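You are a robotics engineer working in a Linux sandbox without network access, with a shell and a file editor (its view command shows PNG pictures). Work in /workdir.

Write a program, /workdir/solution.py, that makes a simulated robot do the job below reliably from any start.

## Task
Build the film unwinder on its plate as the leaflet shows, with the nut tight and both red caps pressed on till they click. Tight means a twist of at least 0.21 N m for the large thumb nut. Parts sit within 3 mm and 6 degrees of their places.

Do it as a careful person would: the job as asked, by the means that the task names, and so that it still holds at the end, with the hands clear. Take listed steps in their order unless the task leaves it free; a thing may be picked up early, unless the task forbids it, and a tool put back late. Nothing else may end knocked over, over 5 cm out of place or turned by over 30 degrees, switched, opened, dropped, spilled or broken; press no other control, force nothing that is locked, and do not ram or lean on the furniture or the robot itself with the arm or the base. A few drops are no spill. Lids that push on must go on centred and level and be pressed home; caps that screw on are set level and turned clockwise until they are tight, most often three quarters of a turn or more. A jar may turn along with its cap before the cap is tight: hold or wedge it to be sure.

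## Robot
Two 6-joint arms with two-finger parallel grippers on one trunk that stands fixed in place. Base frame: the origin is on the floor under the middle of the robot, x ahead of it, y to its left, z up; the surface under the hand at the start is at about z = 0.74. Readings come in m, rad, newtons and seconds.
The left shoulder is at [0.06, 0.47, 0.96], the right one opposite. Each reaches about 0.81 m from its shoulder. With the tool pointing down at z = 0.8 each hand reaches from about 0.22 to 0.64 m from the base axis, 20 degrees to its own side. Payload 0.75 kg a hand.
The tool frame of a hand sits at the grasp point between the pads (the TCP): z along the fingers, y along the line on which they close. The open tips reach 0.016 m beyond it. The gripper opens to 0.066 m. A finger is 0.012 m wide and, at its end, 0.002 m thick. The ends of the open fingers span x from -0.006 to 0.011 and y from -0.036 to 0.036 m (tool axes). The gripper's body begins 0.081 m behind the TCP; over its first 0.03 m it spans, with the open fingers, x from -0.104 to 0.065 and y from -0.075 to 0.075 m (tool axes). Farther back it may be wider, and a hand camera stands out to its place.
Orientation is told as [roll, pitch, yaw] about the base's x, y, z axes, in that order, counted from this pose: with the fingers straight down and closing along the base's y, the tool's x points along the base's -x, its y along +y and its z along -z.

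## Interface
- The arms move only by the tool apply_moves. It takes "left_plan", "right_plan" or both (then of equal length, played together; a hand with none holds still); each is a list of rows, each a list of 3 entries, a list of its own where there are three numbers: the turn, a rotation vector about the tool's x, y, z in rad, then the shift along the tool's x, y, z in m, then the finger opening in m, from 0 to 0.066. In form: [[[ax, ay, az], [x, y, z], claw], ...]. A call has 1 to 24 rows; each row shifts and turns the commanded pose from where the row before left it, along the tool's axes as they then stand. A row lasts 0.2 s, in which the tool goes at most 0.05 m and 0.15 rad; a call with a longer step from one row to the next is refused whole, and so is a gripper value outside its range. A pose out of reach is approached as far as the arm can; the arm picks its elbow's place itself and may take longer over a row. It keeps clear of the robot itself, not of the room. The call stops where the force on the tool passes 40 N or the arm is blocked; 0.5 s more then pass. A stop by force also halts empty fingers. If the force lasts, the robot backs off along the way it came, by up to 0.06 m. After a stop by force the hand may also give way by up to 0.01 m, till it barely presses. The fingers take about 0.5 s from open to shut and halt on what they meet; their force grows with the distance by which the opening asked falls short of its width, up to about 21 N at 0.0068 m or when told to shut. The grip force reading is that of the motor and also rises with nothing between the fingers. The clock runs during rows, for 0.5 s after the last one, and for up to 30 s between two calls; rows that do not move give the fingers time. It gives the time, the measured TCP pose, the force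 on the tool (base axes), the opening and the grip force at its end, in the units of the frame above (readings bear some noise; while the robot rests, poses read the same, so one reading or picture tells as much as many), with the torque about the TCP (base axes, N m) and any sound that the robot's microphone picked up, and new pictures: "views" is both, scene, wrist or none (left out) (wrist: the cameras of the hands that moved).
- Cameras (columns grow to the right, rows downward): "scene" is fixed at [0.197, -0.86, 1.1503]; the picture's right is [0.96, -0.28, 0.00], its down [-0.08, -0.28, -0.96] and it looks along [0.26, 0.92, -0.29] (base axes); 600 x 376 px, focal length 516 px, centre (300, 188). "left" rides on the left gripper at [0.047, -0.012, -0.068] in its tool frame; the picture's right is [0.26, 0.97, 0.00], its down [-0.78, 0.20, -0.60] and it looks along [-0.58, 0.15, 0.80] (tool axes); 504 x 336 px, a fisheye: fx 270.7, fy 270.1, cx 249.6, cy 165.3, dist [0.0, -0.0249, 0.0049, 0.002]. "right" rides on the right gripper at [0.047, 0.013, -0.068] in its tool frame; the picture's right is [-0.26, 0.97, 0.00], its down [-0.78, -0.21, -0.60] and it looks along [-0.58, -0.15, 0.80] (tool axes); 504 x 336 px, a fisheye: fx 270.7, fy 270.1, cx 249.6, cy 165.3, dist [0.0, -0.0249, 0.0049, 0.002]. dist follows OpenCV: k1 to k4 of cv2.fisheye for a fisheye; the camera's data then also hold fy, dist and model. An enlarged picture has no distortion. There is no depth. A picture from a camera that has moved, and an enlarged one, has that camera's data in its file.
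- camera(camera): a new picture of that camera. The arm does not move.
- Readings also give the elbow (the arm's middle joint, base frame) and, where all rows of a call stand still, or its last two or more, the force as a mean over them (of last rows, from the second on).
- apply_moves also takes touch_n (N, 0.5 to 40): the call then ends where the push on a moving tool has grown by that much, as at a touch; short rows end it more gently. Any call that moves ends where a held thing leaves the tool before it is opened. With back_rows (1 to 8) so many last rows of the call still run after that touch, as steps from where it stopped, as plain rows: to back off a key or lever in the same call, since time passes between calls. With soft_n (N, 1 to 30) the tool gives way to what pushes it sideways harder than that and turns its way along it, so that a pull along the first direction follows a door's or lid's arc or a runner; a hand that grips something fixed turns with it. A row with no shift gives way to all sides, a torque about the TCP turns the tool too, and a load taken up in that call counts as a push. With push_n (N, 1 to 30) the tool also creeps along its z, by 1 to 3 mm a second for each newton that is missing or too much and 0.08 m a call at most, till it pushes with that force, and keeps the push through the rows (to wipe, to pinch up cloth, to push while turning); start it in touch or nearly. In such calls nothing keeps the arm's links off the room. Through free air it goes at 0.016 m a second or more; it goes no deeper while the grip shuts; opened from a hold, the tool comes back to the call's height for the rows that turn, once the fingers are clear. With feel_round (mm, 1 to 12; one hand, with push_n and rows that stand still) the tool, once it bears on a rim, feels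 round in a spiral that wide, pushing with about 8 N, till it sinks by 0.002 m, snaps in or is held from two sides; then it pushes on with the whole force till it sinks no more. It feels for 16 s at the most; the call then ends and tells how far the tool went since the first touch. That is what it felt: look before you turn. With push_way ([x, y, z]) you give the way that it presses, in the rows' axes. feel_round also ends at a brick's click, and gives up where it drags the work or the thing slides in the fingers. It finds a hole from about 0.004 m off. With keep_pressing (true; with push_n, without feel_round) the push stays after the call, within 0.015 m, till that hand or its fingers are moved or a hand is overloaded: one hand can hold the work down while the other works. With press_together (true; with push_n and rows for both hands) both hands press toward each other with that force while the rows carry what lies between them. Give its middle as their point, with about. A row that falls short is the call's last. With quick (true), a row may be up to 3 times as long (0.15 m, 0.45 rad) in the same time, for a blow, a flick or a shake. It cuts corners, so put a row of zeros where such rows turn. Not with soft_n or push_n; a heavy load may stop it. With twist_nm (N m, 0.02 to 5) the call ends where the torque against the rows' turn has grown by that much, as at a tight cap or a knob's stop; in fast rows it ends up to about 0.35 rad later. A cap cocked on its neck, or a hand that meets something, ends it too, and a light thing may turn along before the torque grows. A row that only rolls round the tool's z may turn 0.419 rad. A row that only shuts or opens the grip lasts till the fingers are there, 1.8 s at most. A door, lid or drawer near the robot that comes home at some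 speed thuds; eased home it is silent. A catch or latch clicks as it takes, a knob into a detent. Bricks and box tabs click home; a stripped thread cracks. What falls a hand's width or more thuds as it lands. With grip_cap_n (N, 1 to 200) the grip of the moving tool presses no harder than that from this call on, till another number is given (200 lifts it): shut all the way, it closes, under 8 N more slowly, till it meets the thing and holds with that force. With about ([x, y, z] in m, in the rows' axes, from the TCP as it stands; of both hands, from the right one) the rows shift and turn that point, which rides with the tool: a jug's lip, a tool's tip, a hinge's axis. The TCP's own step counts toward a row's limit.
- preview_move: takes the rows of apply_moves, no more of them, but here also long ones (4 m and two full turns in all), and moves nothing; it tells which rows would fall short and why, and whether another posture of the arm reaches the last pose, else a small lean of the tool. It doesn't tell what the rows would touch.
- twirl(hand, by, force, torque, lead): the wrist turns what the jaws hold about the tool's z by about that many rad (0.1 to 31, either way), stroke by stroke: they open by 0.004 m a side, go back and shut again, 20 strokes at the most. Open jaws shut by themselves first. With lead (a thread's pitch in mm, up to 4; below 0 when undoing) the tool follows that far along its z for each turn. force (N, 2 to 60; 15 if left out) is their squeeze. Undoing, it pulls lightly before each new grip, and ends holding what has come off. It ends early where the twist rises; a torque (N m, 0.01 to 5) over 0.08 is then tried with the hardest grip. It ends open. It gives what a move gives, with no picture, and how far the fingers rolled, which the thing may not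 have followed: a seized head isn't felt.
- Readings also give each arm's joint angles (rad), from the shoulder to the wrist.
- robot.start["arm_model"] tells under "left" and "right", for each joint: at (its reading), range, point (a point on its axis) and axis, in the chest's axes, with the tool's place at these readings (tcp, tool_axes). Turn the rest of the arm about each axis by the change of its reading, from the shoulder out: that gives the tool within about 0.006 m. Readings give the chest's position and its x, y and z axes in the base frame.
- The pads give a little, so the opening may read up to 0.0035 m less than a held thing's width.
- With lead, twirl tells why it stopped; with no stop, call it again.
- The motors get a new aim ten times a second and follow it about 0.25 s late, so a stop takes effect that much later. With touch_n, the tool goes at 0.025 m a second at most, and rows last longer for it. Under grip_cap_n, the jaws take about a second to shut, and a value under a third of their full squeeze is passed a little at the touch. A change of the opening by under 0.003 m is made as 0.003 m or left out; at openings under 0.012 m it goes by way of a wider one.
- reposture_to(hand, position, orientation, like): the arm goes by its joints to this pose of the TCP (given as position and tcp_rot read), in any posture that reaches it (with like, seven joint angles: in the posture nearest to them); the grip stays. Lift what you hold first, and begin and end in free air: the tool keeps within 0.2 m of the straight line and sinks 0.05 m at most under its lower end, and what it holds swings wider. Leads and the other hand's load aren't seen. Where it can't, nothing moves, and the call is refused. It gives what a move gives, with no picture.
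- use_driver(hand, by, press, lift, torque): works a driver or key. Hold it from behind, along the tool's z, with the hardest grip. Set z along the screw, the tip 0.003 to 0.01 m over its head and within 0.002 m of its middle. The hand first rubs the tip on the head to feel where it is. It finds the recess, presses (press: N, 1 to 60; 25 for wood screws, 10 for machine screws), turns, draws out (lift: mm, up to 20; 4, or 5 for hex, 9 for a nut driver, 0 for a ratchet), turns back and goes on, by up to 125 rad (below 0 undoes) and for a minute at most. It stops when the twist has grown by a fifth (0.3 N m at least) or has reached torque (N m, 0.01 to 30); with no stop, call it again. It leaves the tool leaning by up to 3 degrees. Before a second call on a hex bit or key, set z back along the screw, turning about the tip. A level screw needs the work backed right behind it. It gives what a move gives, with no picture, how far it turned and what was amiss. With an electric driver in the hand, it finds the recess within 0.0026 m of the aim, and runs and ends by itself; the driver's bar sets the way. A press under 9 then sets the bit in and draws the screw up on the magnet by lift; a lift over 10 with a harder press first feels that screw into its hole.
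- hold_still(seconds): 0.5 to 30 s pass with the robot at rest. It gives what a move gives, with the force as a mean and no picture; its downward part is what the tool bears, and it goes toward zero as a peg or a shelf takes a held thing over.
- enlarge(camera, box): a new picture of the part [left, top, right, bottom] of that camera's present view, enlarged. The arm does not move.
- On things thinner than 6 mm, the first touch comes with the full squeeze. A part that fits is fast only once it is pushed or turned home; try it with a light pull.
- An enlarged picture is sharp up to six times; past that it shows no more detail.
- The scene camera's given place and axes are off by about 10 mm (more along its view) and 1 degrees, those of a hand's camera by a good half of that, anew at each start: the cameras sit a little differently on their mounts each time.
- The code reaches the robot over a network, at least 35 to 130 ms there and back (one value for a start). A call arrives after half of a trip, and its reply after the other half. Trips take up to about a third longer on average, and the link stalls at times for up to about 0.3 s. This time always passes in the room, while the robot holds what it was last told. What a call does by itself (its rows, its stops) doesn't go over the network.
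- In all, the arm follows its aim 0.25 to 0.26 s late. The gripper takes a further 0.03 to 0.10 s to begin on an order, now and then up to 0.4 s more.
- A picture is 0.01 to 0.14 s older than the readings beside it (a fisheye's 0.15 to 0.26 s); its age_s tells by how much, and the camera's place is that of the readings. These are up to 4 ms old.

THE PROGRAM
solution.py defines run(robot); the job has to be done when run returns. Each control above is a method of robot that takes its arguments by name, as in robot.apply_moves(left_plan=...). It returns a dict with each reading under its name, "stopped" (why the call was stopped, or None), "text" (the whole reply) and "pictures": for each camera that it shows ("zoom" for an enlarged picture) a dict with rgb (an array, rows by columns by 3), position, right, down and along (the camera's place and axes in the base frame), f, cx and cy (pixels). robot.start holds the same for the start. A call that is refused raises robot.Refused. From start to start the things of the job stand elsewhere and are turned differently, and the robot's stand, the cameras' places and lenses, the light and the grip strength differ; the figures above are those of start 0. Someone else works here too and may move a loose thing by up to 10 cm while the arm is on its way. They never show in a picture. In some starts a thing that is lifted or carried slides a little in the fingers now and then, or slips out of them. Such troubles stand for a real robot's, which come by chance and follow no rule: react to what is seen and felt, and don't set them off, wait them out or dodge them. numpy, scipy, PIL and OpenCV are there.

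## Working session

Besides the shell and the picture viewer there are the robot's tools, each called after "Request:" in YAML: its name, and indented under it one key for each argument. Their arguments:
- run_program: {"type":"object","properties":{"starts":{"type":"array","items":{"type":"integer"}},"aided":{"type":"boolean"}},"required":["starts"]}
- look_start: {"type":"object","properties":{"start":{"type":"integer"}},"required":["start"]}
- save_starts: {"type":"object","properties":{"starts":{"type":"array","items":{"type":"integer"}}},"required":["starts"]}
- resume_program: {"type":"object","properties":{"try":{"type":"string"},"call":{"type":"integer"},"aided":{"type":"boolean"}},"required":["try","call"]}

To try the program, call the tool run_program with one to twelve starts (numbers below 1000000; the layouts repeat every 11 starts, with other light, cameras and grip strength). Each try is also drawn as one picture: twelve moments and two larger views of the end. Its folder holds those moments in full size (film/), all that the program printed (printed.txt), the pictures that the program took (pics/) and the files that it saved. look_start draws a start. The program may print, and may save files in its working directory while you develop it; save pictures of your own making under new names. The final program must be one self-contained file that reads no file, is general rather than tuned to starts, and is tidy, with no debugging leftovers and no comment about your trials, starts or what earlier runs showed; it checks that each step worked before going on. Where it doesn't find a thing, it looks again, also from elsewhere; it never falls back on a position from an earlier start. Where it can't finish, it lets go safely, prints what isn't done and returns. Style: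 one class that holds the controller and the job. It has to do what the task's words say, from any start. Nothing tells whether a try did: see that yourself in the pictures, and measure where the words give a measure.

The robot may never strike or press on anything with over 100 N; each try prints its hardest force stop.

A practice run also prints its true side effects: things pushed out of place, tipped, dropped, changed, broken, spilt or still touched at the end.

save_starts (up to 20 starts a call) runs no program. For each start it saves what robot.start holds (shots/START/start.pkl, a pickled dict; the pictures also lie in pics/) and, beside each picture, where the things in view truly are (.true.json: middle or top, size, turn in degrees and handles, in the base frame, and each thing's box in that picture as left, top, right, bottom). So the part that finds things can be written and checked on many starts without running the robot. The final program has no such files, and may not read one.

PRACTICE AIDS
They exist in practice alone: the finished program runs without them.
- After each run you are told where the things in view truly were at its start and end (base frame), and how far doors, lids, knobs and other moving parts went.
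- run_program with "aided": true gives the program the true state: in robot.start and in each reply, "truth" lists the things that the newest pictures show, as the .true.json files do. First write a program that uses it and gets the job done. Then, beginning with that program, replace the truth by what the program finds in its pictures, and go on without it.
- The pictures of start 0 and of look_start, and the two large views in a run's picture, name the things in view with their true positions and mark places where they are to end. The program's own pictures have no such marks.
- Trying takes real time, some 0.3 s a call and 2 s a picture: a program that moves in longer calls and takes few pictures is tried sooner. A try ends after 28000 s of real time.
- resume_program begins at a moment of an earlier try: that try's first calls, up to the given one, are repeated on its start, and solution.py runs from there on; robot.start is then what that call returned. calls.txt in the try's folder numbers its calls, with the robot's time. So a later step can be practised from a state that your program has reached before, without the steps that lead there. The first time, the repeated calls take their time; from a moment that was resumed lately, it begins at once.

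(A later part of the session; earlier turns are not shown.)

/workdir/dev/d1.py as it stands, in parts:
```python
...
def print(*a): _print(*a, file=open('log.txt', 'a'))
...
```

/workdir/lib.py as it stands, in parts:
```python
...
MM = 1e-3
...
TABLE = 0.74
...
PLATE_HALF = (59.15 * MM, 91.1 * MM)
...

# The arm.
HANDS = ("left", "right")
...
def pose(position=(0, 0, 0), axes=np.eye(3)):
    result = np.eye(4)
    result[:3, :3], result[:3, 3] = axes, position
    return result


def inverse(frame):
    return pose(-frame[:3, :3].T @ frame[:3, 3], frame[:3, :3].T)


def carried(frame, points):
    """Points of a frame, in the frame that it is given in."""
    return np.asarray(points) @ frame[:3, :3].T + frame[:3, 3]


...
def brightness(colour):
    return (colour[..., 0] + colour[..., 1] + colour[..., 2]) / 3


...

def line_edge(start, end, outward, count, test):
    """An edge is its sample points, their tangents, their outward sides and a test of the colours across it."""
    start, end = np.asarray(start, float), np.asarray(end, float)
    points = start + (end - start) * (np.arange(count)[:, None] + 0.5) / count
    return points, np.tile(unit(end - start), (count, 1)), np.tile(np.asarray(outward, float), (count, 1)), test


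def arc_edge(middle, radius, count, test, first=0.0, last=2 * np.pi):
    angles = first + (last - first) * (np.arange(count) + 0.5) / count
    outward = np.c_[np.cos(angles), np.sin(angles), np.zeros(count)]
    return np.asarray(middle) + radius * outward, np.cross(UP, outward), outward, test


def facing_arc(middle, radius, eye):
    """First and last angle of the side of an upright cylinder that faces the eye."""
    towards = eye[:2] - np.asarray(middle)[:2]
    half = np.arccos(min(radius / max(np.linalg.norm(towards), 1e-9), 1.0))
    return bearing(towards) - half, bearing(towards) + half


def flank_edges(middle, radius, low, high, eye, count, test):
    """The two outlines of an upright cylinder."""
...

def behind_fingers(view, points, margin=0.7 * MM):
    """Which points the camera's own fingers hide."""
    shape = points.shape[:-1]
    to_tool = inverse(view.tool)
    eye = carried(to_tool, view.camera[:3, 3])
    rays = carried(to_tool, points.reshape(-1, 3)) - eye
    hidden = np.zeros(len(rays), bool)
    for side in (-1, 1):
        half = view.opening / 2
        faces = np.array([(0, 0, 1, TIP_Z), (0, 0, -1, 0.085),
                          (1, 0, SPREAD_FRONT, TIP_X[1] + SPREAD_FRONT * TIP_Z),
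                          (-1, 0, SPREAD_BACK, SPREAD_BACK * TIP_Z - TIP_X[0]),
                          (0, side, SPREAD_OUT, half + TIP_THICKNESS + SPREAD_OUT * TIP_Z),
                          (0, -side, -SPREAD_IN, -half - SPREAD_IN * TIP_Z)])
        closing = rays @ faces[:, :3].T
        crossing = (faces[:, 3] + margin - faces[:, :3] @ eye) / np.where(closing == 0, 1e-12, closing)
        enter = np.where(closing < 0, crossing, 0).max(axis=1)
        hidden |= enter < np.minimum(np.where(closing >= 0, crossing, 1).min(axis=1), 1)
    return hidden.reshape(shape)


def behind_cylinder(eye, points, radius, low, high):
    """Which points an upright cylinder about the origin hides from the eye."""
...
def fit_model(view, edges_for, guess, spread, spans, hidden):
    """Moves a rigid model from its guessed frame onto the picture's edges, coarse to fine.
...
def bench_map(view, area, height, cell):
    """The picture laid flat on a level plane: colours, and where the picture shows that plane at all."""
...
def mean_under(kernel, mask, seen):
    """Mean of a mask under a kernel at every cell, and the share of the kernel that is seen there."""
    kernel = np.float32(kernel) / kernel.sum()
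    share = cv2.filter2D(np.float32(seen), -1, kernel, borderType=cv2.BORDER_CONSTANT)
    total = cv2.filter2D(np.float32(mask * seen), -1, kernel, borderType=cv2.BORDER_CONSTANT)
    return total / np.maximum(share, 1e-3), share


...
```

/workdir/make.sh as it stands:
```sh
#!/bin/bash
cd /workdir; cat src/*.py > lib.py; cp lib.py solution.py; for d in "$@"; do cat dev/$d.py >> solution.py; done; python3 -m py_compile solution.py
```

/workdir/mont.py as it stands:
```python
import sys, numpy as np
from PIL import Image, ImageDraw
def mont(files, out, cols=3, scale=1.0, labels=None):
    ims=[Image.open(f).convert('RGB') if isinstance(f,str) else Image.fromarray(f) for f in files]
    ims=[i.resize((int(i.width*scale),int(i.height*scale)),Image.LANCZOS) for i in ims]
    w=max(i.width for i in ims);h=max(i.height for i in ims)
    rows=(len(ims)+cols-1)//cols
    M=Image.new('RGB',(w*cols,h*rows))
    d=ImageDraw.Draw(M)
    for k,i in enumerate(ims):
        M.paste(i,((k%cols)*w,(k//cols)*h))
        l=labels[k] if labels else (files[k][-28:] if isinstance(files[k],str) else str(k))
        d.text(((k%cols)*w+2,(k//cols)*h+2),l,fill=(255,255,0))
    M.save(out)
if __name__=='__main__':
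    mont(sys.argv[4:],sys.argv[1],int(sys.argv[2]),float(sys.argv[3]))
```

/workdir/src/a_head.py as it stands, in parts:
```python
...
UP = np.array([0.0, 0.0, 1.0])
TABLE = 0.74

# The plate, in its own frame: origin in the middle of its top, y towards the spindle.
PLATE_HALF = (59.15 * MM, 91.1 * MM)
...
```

```bash
cd /workdir
python3 - <<'E'
p='/workdir/src/a_head.py'; s=open(p).read()
a=s.index('# The arm.')
s=s[:a]+'''# Colours, as boxes of hue (degrees from -60), saturation and value.
BENCH = [(188, 224, 0.32, 0.67, 0.15, 1.0)]
TAN = [(21, 39, 0.3, 0.75, 0.1, 1.0)]
ORANGE = [(8, 25, 0.52, 1.0, 0.15, 1.0)]
BLUE = [(195, 222, 0.68, 1.0, 0.3, 1.0)]
CARD = [(26, 55, 0.14, 0.55, 0.15, 1.0)]
BRASS = [(39, 125, 0.25, 1.0, 0.1, 1.0), (39, 75, 0.1, 1.0, 0.93, 1.0)]
BLACK = [(-60, 300, 0.0, 0.3, 0.0, 0.48), (-60, 300, 0.0, 1.0, 0.0, 0.19)]
WHITE = [(-60, 300, 0.0, 0.3, 0.45, 1.0)]
RED = [(-55, 8, 0.3, 1.0, 0.15, 1.0)]


def kind_of_part(name, tints, solid, bore, face, grip, rims=(), smooth=True):
    """A part, in millimetres and standing on its foot.

    solid: its cylinders (radius, bottom, top); face: its largest level ring (inner and outer radius, height);
    grip: the width between the fingers, their depth below the top and their distance from the axis;
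    rims: further circles that show (radius, height); smooth: whether its flanks have a clean outline.
    """
    solid, (width, depth, offset) = np.array(solid) * MM, np.array(grip) * MM
    return SimpleNamespace(name=name, tints=tints, solid=solid, bore=bore * MM, face=np.array(face) * MM,
                           rims=np.array(rims) * MM, smooth=smooth, width=width, depth=depth, offset=offset,
                           radius=solid[:, 0].max(), height=solid[:, 2].max())


WASHER = kind_of_part("brake washer", TAN, [(20, 0, 8)], 6.5, (6.5, 20, 8), (40, 7, 0))
HUB = kind_of_part("roll hub", ORANGE, [(52, 0, 3), (13, 3, 32)], 6.5, (16, 52, 3), (26, 9.5, 0))
ROLL = kind_of_part("film roll", BLUE, [(52, 0, 30)], 38, (40, 52, 30), (14, 10, 45), rims=[(40.1, 30)])
DISC = kind_of_part("clamp disc", BLACK, [(46, 0, 3), (13, 3, 15)], 6.5, (16, 46, 3), (26, 9.5, 0))
NUT = kind_of_part("thumb nut", BRASS, [(14.2, 0, 14)], 4.3, (4.3, 14.2, 14), (29.5, 10, 0), smooth=False)
WHITE_ROLLER = kind_of_part("white roller", WHITE, [(11, 0, 44)], 4.5, (4.5, 11, 44), (22, 18, 0))
BLACK_ROLLER = kind_of_part("black roller", BLACK, [(11, 0, 44)], 4.5, (0, 11, 44), (22, 18, 0))
CAP = kind_of_part("red cap", RED, [(9, 0, 12), (6, 14.9, 15)], 0, (0, 9, 12), (18, 11.5, 0))

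'''+s[a:]
open(p,'w').write(s)

p='/workdir/src/c_edges.py'; s=open(p).read()
s=s.replace('''def line_edge(''','''def tinted(colours, tints):
    """Which colours lie in one of the boxes."""
    hue, saturation, value = np.moveaxis(cv2.cvtColor(np.float32(colours) / 255, cv2.COLOR_RGB2HSV), 2, 0)
    hue = (hue + 60) % 360 - 60
    return np.any([(box[0] <= hue) & (hue <= box[1]) & (box[2] <= saturation) & (saturation <= box[3])
                   & (box[4] <= value) & (value <= box[5] + 0.01) for box in tints], axis=0)


def line_edge(''',1)
s=s.replace('''def behind_fingers(''','''def part_edges(kind, eye, strict):
    """A part's outline and bore; unless strict, also the edges that lie between two of its own faces."""
    def outline(inner, outer):
        return tinted(inner, kind.tints) & ~(strict & tinted(outer, kind.tints))

    def bore(inner, outer):
        return tinted(outer, CARD if kind is ROLL else kind.tints) & (
            ~tinted(inner, kind.tints + CARD) | (brightness(inner) < (0.8 if strict else 1.0) * brightness(outer)))

    def core(inner, outer):
        return tinted(inner, CARD) & ~tinted(outer, CARD)

    edges = [arc_edge((0, 0, height), radius, 48, core) for radius, height in kind.rims]
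    if kind.bore and eye[2] > kind.height:
        edges.append(arc_edge((0, 0, kind.height), kind.bore, 32, bore))
    for radius, low, high in kind.solid:
        first, last = facing_arc((0, 0), radius, eye)
        if kind.smooth and high - low > MM and low == 0:
            edges += [arc_edge((0, 0, high), radius, 32, outline, last, first + 2 * np.pi),
                      arc_edge((0, 0, low), radius, 24, outline, first, last)]
            if high - low > 5 * MM:
                edges += flank_edges((0, 0), radius, low + MM, high - MM, eye, int(2 + (high - low) / (3 * MM)), outline)
                edges += [] if strict else [arc_edge((0, 0, high), radius, 24, outline, first, last)]
        elif not strict or not kind.smooth:
            edges.append(arc_edge((0, 0, high), radius, 40, outline))
    shown = [~behind_part(kind, eye, points, -0.3 * MM) for points, *_ in edges]
    return [(points[keep], tangents[keep], outward[keep], test)
            for (points, tangents, outward, test), keep in zip(edges, shown) if keep.any()]


def behind_part(kind, eye, points, margin):
    """Which points a part hides from the eye, all in the part's frame."""
    return np.any([behind_cylinder(eye, points, radius + margin, low - margin, high + margin)
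                   for radius, low, high in kind.solid], axis=0)


def behind_fingers(''',1)
s+='''

def fit_part(view, kind, guess, spread, span, hidden):
    """Fits a part that may lie up to span, in metres, from where it is guessed to be."""
    pixels = span * view.focal / np.linalg.norm(guess[:3, 3] - view.camera[:3, 3])
    spans = [int(each) for each in pixels * 0.5 ** np.array([0, 0, 1, 2, 3, 4]) if each > 5] + [5]
    rough = fit_model(view, lambda eye: part_edges(kind, eye, True), guess, spread, spans, hidden)
    return fit_model(view, lambda eye: part_edges(kind, eye, False), rough.frame, spread, (4, 3), hidden)
'''
open(p,'w').write(s)

p='/workdir/src/d_maps.py'; s=open(p).read()
s+='''

def find_parts(views, kind, area, cell=2 * MM):
    """Places on the bench where the views show an upright part of this kind, with their scores, best first."""
    inner_radius, radius, height = kind.face
    steps = np.arange(-int(radius / cell) - 5, int(radius / cell) + 6) * cell
    radii = np.hypot(*np.meshgrid(steps, steps))
    sharp = broad = weights = 0
    for view in views:
        colours, seen = bench_map(view, area, TABLE + height, cell)
        own = tinted(colours, kind.tints)
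        surround = np.where(tinted(colours, BENCH), 1, np.where(own, 0, 0.3))
        inner, share = mean_under((radii > inner_radius + MM) & (radii < radius - MM), own, seen)
        outer, rim_share = mean_under((radii > radius + 2 * MM) & (radii < radius + 8 * MM), surround, seen)
        score = inner * outer
        weight = np.clip((np.minimum(share, rim_share) - 0.4) / 0.6, 0, 1) ** 2
        sharp = sharp + weight * score
        broad = broad + weight * cv2.dilate(np.float32(score * (weight > 0)), np.ones((7, 7)))
        weights = weights + weight
    scores = broad / np.maximum(weights, 0.2)
    merit = scores + 0.3 * cv2.GaussianBlur(np.float32(sharp / np.maximum(weights, 0.2)), (0, 0), 1)
    peaks = np.argwhere((merit >= cv2.dilate(np.float32(merit), np.ones((15, 15))) - 1e-6) & (scores > 0.3))
    found = [(scores[i, j], np.array([area[0] + i * cell, area[2] + j * cell, TABLE])) for i, j in peaks]
    return sorted(found, key=lambda each: -each[0])
'''
open(p,'w').write(s)
E
./make.sh d1; cat > dev/t_find.py <<'E'
import sys; sys.path.insert(0,'/workdir')
import pickle, numpy as np, cv2, glob, time
from lib import *
from mont import mont
np.set_printoptions(linewidth=200,suppress=True,precision=1)
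K={'brake washer':WASHER,'roll hub':HUB,'guard film roll':ROLL,'clamp disc':DISC,'large thumb nut':NUT,'white guide roller':WHITE_ROLLER,'black guide roller':BLACK_ROLLER,'red end cap':CAP}
for f in sorted(glob.glob('runs/00[89]_*/views.pkl')):
  views,plate,s,truth=pickle.load(open(f,'rb'))
  if plate is None: continue
  vs=[v for v in views if v.tag in('survey','cal')]
  if 'start15' in f: vs=vs[:2]
  for v in vs: v.image=np.float32(v.image)
  t=time.time(); o=[]
  for n,k in K.items():
    c=find_parts(vs,k,(.17,.72,-.45,.35)); T=[np.array(t['centre'][:2]) for t in truth if t['name']==n]
    c=[(s,p) for s,p in c if (np.abs(carried(inverse(plate),p)[:2])>PLATE_HALF).any()]
    o.append(k.name.split()[-1]+':'+','.join(('*' if min(np.linalg.norm(p[:2]-x) for x in T)<.02 else '')+f'{s:.2f}' for s,p in c[:3]))
  print(f[5:16],' '.join(o),round(time.time()-t,1))
E
python3 dev/t_find.py
```

```text
008_start0/ washer:*0.72,0.33,0.32 hub:*0.94 roll:*0.53 disc:0.47,0.47,0.31 nut:*0.72,0.49,0.49 roller:0.59,0.50,0.44 roller:*0.82,0.68,0.54 cap:*0.75,*0.74,0.72 5.1
008_start3/ washer:*0.82,0.34,0.32 hub:*0.98 roll:*0.62 disc:*1.00,0.56 nut:*0.76,0.55,0.53 roller:*0.69,0.64,0.55 roller:*0.82,0.68,0.63 cap:*0.85,*0.78,0.50 5.4
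009_start13 washer:*0.98,0.32,0.31 hub:*0.90 roll:*0.69 disc:*0.96,0.64,0.33 nut:*0.82,0.51,0.48 roller:*0.79,0.52,0.42 roller:*1.00,0.79,0.79 cap:*0.80,*0.77,0.75 3.8
009_start15 washer:0.38,0.36,0.32 hub:*0.99 roll:*0.68 disc:*1.00,0.45,0.36 nut:*0.78,0.50,0.49 roller:*0.77,0.67,0.62 roller:*0.84,0.81,0.68 cap:0.77,*0.75,*0.74 0.7
009_start16 washer:*0.92,0.38,0.31 hub:*0.97 roll:*0.65 disc:*1.00,0.63 nut:*0.80,0.51,0.51 roller:*0.68,0.43,0.42 roller:*0.82,0.71,0.62 cap:*0.94,*0.87,0.76 4.0
009_start17 washer:*0.89,0.31 hub:*0.85 roll:*0.65 disc:*0.99,0.38,0.33 nut:*0.75,0.52,0.44 roller:*0.65,0.64,0.61 roller:0.85,*0.85,0.66 cap:*0.89,*0.81,0.76 3.8
009_start18 washer:*0.84,0.43,0.35 hub:*0.89 roll:*0.66 disc:*1.00,0.72,0.57 nut:*0.76,0.58,0.55 roller:*0.74,0.60,0.58 roller:*0.88,0.58,0.52 cap:*0.94,*0.86,0.51 3.7
009_start19 washer:*0.87,0.38,0.32 hub:*0.94 roll:*0.67 disc:*1.00,0.59 nut:*0.74,0.53,0.50 roller:*0.79,0.47,0.42 roller:0.87,0.81,*0.78 cap:*0.80,0.79,*0.77 3.9
009_start20 washer:*0.96,0.36,0.31 hub:*0.95 roll:*0.56 disc:*1.00,0.91,0.86 nut:*0.91,0.56,0.52 roller:*0.74,0.69,0.53 roller:*0.84,0.73,0.72 cap:*0.98,*0.82,0.49 3.5
009_start21 washer:*0.82,0.35,0.32 hub:*0.95 roll:*0.74 disc:*0.98,0.37,0.32 nut:*0.94,0.48,0.45 roller:*0.86,0.61,0.56 roller:*0.82,0.60,0.60 cap:*0.99,*0.92,0.74 3.6
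```

```bash
cd /workdir && python3 - <<'E'
p='/workdir/src/d_maps.py'; s=open(p).read()
s=s[:s.index('def find_parts')]+'''def outline_scores(kind, stance, eye, colours, seen):
    """How well a part that stands at each cell of a map explains the colours in and around its outline."""
    reach = int((kind.radius + 2 * kind.height + 8 * MM) / CELL)
    steps = np.arange(-reach, reach + 1) * CELL
    to_part = inverse(stance)
    cells = carried(to_part, np.dstack([*np.meshgrid(steps, steps, indexing="ij"), np.zeros((len(steps),) * 2)]))
    eye = carried(to_part, eye)
    inside = behind_part(kind, eye, cells, -1 * MM, kind.bore)
    around = behind_part(kind, eye, cells, 7 * MM) & ~behind_part(kind, eye, cells, 2 * MM)
    own = tinted(colours, kind.tints)
    inner, share = mean_under(inside, own, seen)
    outer, _ = mean_under(around, np.where(tinted(colours, BENCH), 1, np.where(own, 0, 0.4)), seen)
    return inner * outer ** 2 * np.minimum(share / 0.5, 1)


def find_parts(views, kind, area, stance=np.eye(4)):
    """Frames in which the views show a part on the bench, with their scores, best first.

    The stance is the part's frame as it rests on a level plane at the origin.
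    """
    least, pad = 0.4 * (kind.radius ** 2 - kind.bore ** 2) / CELL ** 2, int((kind.radius + kind.height) / CELL) + 8
    sharp = broad = weights = 0
    for view in views:
        colours, seen = bench_map(view, area, TABLE, CELL)
        scores = np.zeros(seen.shape, np.float32)
        _, _, blobs, middles = cv2.connectedComponentsWithStats(np.uint8(tinted(colours, kind.tints) & seen))
        for (left, top, wide, high, size), (j, i) in zip(blobs[1:], middles[1:]):
            if size > least:
                window = np.s_[max(top - pad, 0):top + high + pad, max(left - pad, 0):left + wide + pad]
                eye = view.camera[:3, 3] - (area[0] + i * CELL, area[2] + j * CELL, TABLE)
                scores[window] = np.maximum(scores[window],
                                            outline_scores(kind, stance, eye, colours[window], seen[window]))
        weight = np.clip(2 * cv2.blur(np.float32(seen), (pad, pad)) - 1, 0, 1) ** 2
        sharp, weights = sharp + weight * scores, weights + weight
        broad = broad + weight * cv2.dilate(scores, np.ones((7, 7)))
    scores = broad / np.maximum(weights, 0.1)
    merit = scores + 0.5 * sharp / np.maximum(weights, 0.1)
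    peaks = np.argwhere((merit >= cv2.dilate(merit, np.ones((15, 15)))) & (scores > 0.25))
    found = [(scores[i, j], pose((area[0] + i * CELL, area[2] + j * CELL, TABLE)) @ stance) for i, j in peaks]
    return sorted(found, key=lambda each: -each[0])
'''
open(p,'w').write(s)
p='/workdir/src/c_edges.py'; s=open(p).read()
a=s.index('def behind_part('); b=s.index('def behind_fingers(')
s=s[:a]+'''def behind_part(kind, eye, points, margin, bore=0):
    """Which points a part hides from the eye, all in the part's frame; with bore, not those seen in its mouth."""
    hidden = np.any([behind_cylinder(eye, points, radius + margin, low - margin, high + margin)
                     for radius, low, high in kind.solid], axis=0)
    return hidden & ~behind_cylinder(eye, points, bore - margin, kind.height - MM, kind.height) if bore else hidden


'''+s[b:]
open(p,'w').write(s)
p='/workdir/src/a_head.py'; s=open(p).read()
s=s.replace('TABLE = 0.74\n','TABLE = 0.74\nCELL = 2 * MM                                  # of maps of the bench\n')
s=s.replace('bore, face, grip','bore, grip').replace(" face: its largest level ring (inner and outer radius, height);",'').replace(' face=np.array(face) * MM,','')
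for f in ('(6.5, 20, 8), ','(16, 52, 3), ','(40, 52, 30), ','(16, 46, 3), ','(4.3, 14.2, 14), ','(4.5, 11, 44), ','(0, 11, 44), ','(0, 9, 12), '): s=s.replace(f,'')
open(p,'w').write(s)
E
./make.sh d1; sed -i 's/c=\[(s,p) for s,p in c if/c=[(s,p[:3,3]) for s,p in c]; c=[(s,p) for s,p in c if/' dev/t_find.py; python3 dev/t_find.py
```

```text
008_start0/ washer:*0.96 hub:*0.94 roll:*0.47 disc:*0.88 nut:*0.71,0.54,0.52 roller:*0.83,0.36,0.34 roller:*0.92,0.81,0.31 cap:*0.99,*0.97,0.47 5.0
008_start3/ washer:*0.94,0.26 hub:*0.99 roll:*0.55 disc:*1.00,0.27,0.26 nut:*0.92,0.45,0.43 roller:*0.82,0.37,0.34 roller:*0.90,0.49,0.46 cap:*1.00,*0.99,0.62 5.2
009_start13 washer:*0.97 hub:*0.94 roll:*0.62 disc:*0.97,0.74,0.29 nut:*0.92,0.61,0.56 roller:*0.90,0.38,0.35 roller:*0.94,0.75,0.52 cap:*0.98,*0.90,0.49 4.2
009_start15 washer: hub:*1.00 roll:*0.60 disc:*1.00 nut:*0.90,0.59,0.46 roller:*0.96,0.91,0.44 roller:*0.79,0.61,0.61 cap:*0.98,*0.95,0.55 1.0
009_start16 washer:*0.95 hub:*0.98 roll:*0.59 disc:*1.00,0.28,0.26 nut:*0.95,0.49,0.44 roller:*0.86,0.36,0.32 roller:*0.98,0.59,0.41 cap:*1.00,*0.96,0.43 4.2
009_start17 washer:*0.83 hub:*0.87 roll:*0.70 disc:*1.00,0.28,0.28 nut:*0.87,0.56,0.56 roller:*0.90,0.53,0.48 roller:*0.85,0.59,0.59 cap:*0.97,*0.93,0.57 3.8
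009_start18 washer:*0.94 hub:*0.92 roll:*0.68 disc:*1.00,0.78,0.49 nut:*0.94,0.45,0.27 roller:*0.97,0.57,0.45 roller:*0.91,0.36,0.35 cap:*0.99,*0.98,0.38 3.4
009_start19 washer:*0.92 hub:*0.95 roll:*0.68 disc:*0.99,0.31,0.27 nut:*0.91,0.59,0.48 roller:*0.94,0.37,0.37 roller:*0.83,0.53,0.44 cap:*0.98,*0.97,0.49 4.1
009_start20 washer:*0.97,0.27 hub:*0.96 roll:*0.51 disc:1.00,1.00,1.00 nut:*0.90,0.53,0.46 roller:*0.95,0.54,0.46 roller:*0.94,0.83,0.62 cap:*1.00,*0.98,0.33 3.7
009_start21 washer:*0.87,0.26 hub:*0.98 roll:*0.66 disc:*0.99,0.33,0.26 nut:*0.96,0.53,0.50 roller:*0.71,0.54,0.36 roller:*0.87,0.43,0.31 cap:*1.00,*1.00,0.52 3.4
```

```bash
cd /workdir && cat make.sh && wc -l src/*.py dev/*.py && cat src/a_head.py src/b_geom.py
```

```text
#!/bin/bash
cd /workdir; cat src/*.py > lib.py; cp lib.py solution.py; for d in "$@"; do cat dev/$d.py >> solution.py; done; python3 -m py_compile solution.py
   76 src/a_head.py
   99 src/b_geom.py
  236 src/c_edges.py
   97 src/d_maps.py
  265 src/e_ctrl.py
   18 dev/arm0.py
   47 dev/base.py
   22 dev/col.py
   62 dev/d1.py
   44 dev/dims.py
   24 dev/e1.py
   37 dev/e2.py
   25 dev/e3.py
   20 dev/e4.py
   74 dev/edge0.py
   52 dev/fing.py
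   17 dev/fit0.py
   11 dev/fit1.py
   29 dev/fit2.py
   29 dev/fit3.py
   11 dev/h1.py
   15 dev/h2.py
   16 dev/h3.py
    7 dev/h4.py
   30 dev/kin0.py
   27 dev/kin1.py
   28 dev/p1.py
   27 dev/p2.py
   16 dev/plot.py
   18 dev/t_find.py
 1479 total
"""Builds the film unwinder on its plate, in the order of the leaflet.

Each arm first calibrates its joints and its camera against the plate and its own fingertips. Every part is
then found, measured between the fingers, threaded onto its post under closed-loop control, and checked.
Poses are 4x4 matrices, lengths metres, angles radians.
"""
from types import SimpleNamespace

import cv2
import numpy as np

MM = 1e-3
UP = np.array([0.0, 0.0, 1.0])
TABLE = 0.74
CELL = 2 * MM                                  # of maps of the bench

# The plate, in its own frame: origin in the middle of its top, y towards the spindle.
PLATE_HALF = (59.15 * MM, 91.1 * MM)
PLATE_THICKNESS = 8 * MM
SPINDLE_AT = (0.0, 35 * MM)
POSTS_AT = ((-33 * MM, -62 * MM), (33 * MM, -62 * MM))
MARK_RADIUS = 15 * MM

# Colours, as boxes of hue (degrees from -60), saturation and value.
BENCH = [(188, 224, 0.32, 0.67, 0.15, 1.0)]
TAN = [(21, 39, 0.3, 0.75, 0.1, 1.0)]
ORANGE = [(8, 25, 0.52, 1.0, 0.15, 1.0)]
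BLUE = [(195, 222, 0.68, 1.0, 0.3, 1.0)]
CARD = [(26, 55, 0.14, 0.55, 0.15, 1.0)]
BRASS = [(39, 125, 0.25, 1.0, 0.1, 1.0), (39, 75, 0.1, 1.0, 0.93, 1.0)]
BLACK = [(-60, 300, 0.0, 0.3, 0.0, 0.48), (-60, 300, 0.0, 1.0, 0.0, 0.19)]
WHITE = [(-60, 300, 0.0, 0.3, 0.45, 1.0)]
RED = [(-55, 8, 0.3, 1.0, 0.15, 1.0)]


def kind_of_part(name, tints, solid, bore, grip, rims=(), smooth=True):
    """A part, in millimetres and standing on its foot.

    solid: its cylinders (radius, bottom, top);
    grip: the width between the fingers, their depth below the top and their distance from the axis;
    rims: further circles that show (radius, height); smooth: whether its flanks have a clean outline.
    """
    solid, (width, depth, offset) = np.array(solid) * MM, np.array(grip) * MM
    return SimpleNamespace(name=name, tints=tints, solid=solid, bore=bore * MM,
                           rims=np.array(rims) * MM, smooth=smooth, width=width, depth=depth, offset=offset,
                           radius=solid[:, 0].max(), height=solid[:, 2].max())


WASHER = kind_of_part("brake washer", TAN, [(20, 0, 8)], 6.5, (40, 7, 0))
HUB = kind_of_part("roll hub", ORANGE, [(52, 0, 3), (13, 3, 32)], 6.5, (26, 9.5, 0))
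ROLL = kind_of_part("film roll", BLUE, [(52, 0, 30)], 38, (14, 10, 45), rims=[(40.1, 30)])
DISC = kind_of_part("clamp disc", BLACK, [(46, 0, 3), (13, 3, 15)], 6.5, (26, 9.5, 0))
NUT = kind_of_part("thumb nut", BRASS, [(14.2, 0, 14)], 4.3, (29.5, 10, 0), smooth=False)
WHITE_ROLLER = kind_of_part("white roller", WHITE, [(11, 0, 44)], 4.5, (22, 18, 0))
BLACK_ROLLER = kind_of_part("black roller", BLACK, [(11, 0, 44)], 4.5, (22, 18, 0))
CAP = kind_of_part("red cap", RED, [(9, 0, 12), (6, 14.9, 15)], 0, (18, 11.5, 0))

# The arm.
HANDS = ("left", "right")
JOINTS = [0, 1, 3, 4, 5, 6]                    # the joints that move, among the seven that are read
SHOULDER = 1
WRIST_TO_TCP = 0.2
LONGEST_REACH = 0.592                          # shoulder to wrist
PLAY = np.array([2.2, 16.0, 4.0, 2.0, 3.0, 3.0]) * 1e-3      # half the dead band that friction gives each joint
DOWNWARD = np.diag([-1.0, 1.0, -1.0])
FULL_OPENING = 0.066

# A finger, in the tool frame: its tip, and how its sides spread with the distance behind the tip.
TIP_X = (-3.0 * MM, 6.8 * MM)
TIP_Z = 15.9 * MM
TIP_THICKNESS = 2 * MM
SPREAD_BACK, SPREAD_FRONT, SPREAD_OUT, SPREAD_IN = 0.353, 0.207, 0.417, 0.096

# Spread of an arm's unknowns: joint offsets, sag under gravity, place and turn of the camera on its mount.
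CALIBRATION_SPREAD = np.r_[[0.04] * 6, 0.03, 0.03, 0.03, 0.05, 0.05, [0.007] * 3, [0.007] * 3]


# ---------------------------------------------------------------------------------------------- geometry

def rotation(vector):
    return cv2.Rodrigues(np.asarray(vector, float))[0]


def rotation_vector(matrix):
    skew = np.array([matrix[2, 1] - matrix[1, 2], matrix[0, 2] - matrix[2, 0], matrix[1, 0] - matrix[0, 1]]) / 2
    sine = np.linalg.norm(skew)
    return skew * np.arctan2(sine, (np.trace(matrix) - 1) / 2) / sine if sine > 1e-12 else skew


def pose(position=(0, 0, 0), axes=np.eye(3)):
    result = np.eye(4)
    result[:3, :3], result[:3, 3] = axes, position
    return result


def inverse(frame):
    return pose(-frame[:3, :3].T @ frame[:3, 3], frame[:3, :3].T)


def carried(frame, points):
    """Points of a frame, in the frame that it is given in."""
    return np.asarray(points) @ frame[:3, :3].T + frame[:3, 3]


def nudged(frame, step):
    """The frame shifted by step[:3] and turned about its own origin by step[3:]."""
    return pose(frame[:3, 3] + step[:3], rotation(step[3:]) @ frame[:3, :3])


def gap(goal, frame):
    """The step that nudges the frame onto the goal."""
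    return np.r_[goal[:3, 3] - frame[:3, 3], rotation_vector(goal[:3, :3] @ frame[:3, :3].T)]


def raised(frame, height):
    return pose(frame[:3, 3] + height * UP, frame[:3, :3])


def tool_axes(heading, lean):
    """Fingers that close level and lean from straight down towards the heading."""
    return rotation(heading * UP) @ rotation([0, -lean, 0]) @ DOWNWARD


def holding(point, axes, place):
    """The tool pose with these axes that brings a point of the tool to a place."""
    return pose(np.asarray(place) - axes @ point, axes)


def bearing(vector):
    return np.arctan2(vector[1], vector[0])


def unit(vectors):
    return vectors / np.maximum(np.linalg.norm(vectors, axis=-1, keepdims=True), 1e-12)


def slope(function, x, step=1e-6):
    """Value and Jacobian of a function."""
    value = function(x)
    return value, np.array([function(x + step * row) - value for row in np.eye(len(x))]).T / step


def forward(arm, angles):
    """Tool pose for joint angles, with the joints' axes and a point on each."""
    chain, axes, points = np.eye(4), np.empty((6, 3)), np.empty((6, 3))
    for i in range(6):
        axes[i], points[i] = chain[:3, :3] @ arm.axes[i], carried(chain, arm.points[i])
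        turn = rotation(arm.axes[i] * (angles[i] - arm.rest[i]))
        chain = chain @ pose(arm.points[i] - turn @ arm.points[i], turn)
    return chain @ arm.rest_tool, axes, points


def jacobian(axes, points, place):
    return np.r_[np.cross(axes, place - points).T, axes.T]


def solve_joints(model, goal, angles):
    """Joint angles, near the given ones, at which model(angles) puts the tool at the goal."""
    for _ in range(40):
        tool, axes, points = model(angles)
        miss = gap(goal, tool)
        if np.abs(miss).max() < 1e-6:
            break
        matrix = jacobian(axes, points, tool[:3, 3])
        step = np.linalg.solve(matrix.T @ matrix + 1e-6 * np.eye(6), matrix.T @ miss)
        angles = angles + step / max(1.0, np.abs(step).max() / 0.3)
    return angles


def deflected(arm, angles, calibration):
    """Like forward(), for the true arm: its joints are offset and sag under the hand's weight."""
    tool, axes, points = forward(arm, angles)
    levers = -np.cross(axes, carried(tool, (0, 0, -0.1)) - points)[:, 2]
    return forward(arm, angles + calibration[:6] + np.r_[0, calibration[6:11]] * levers)
```

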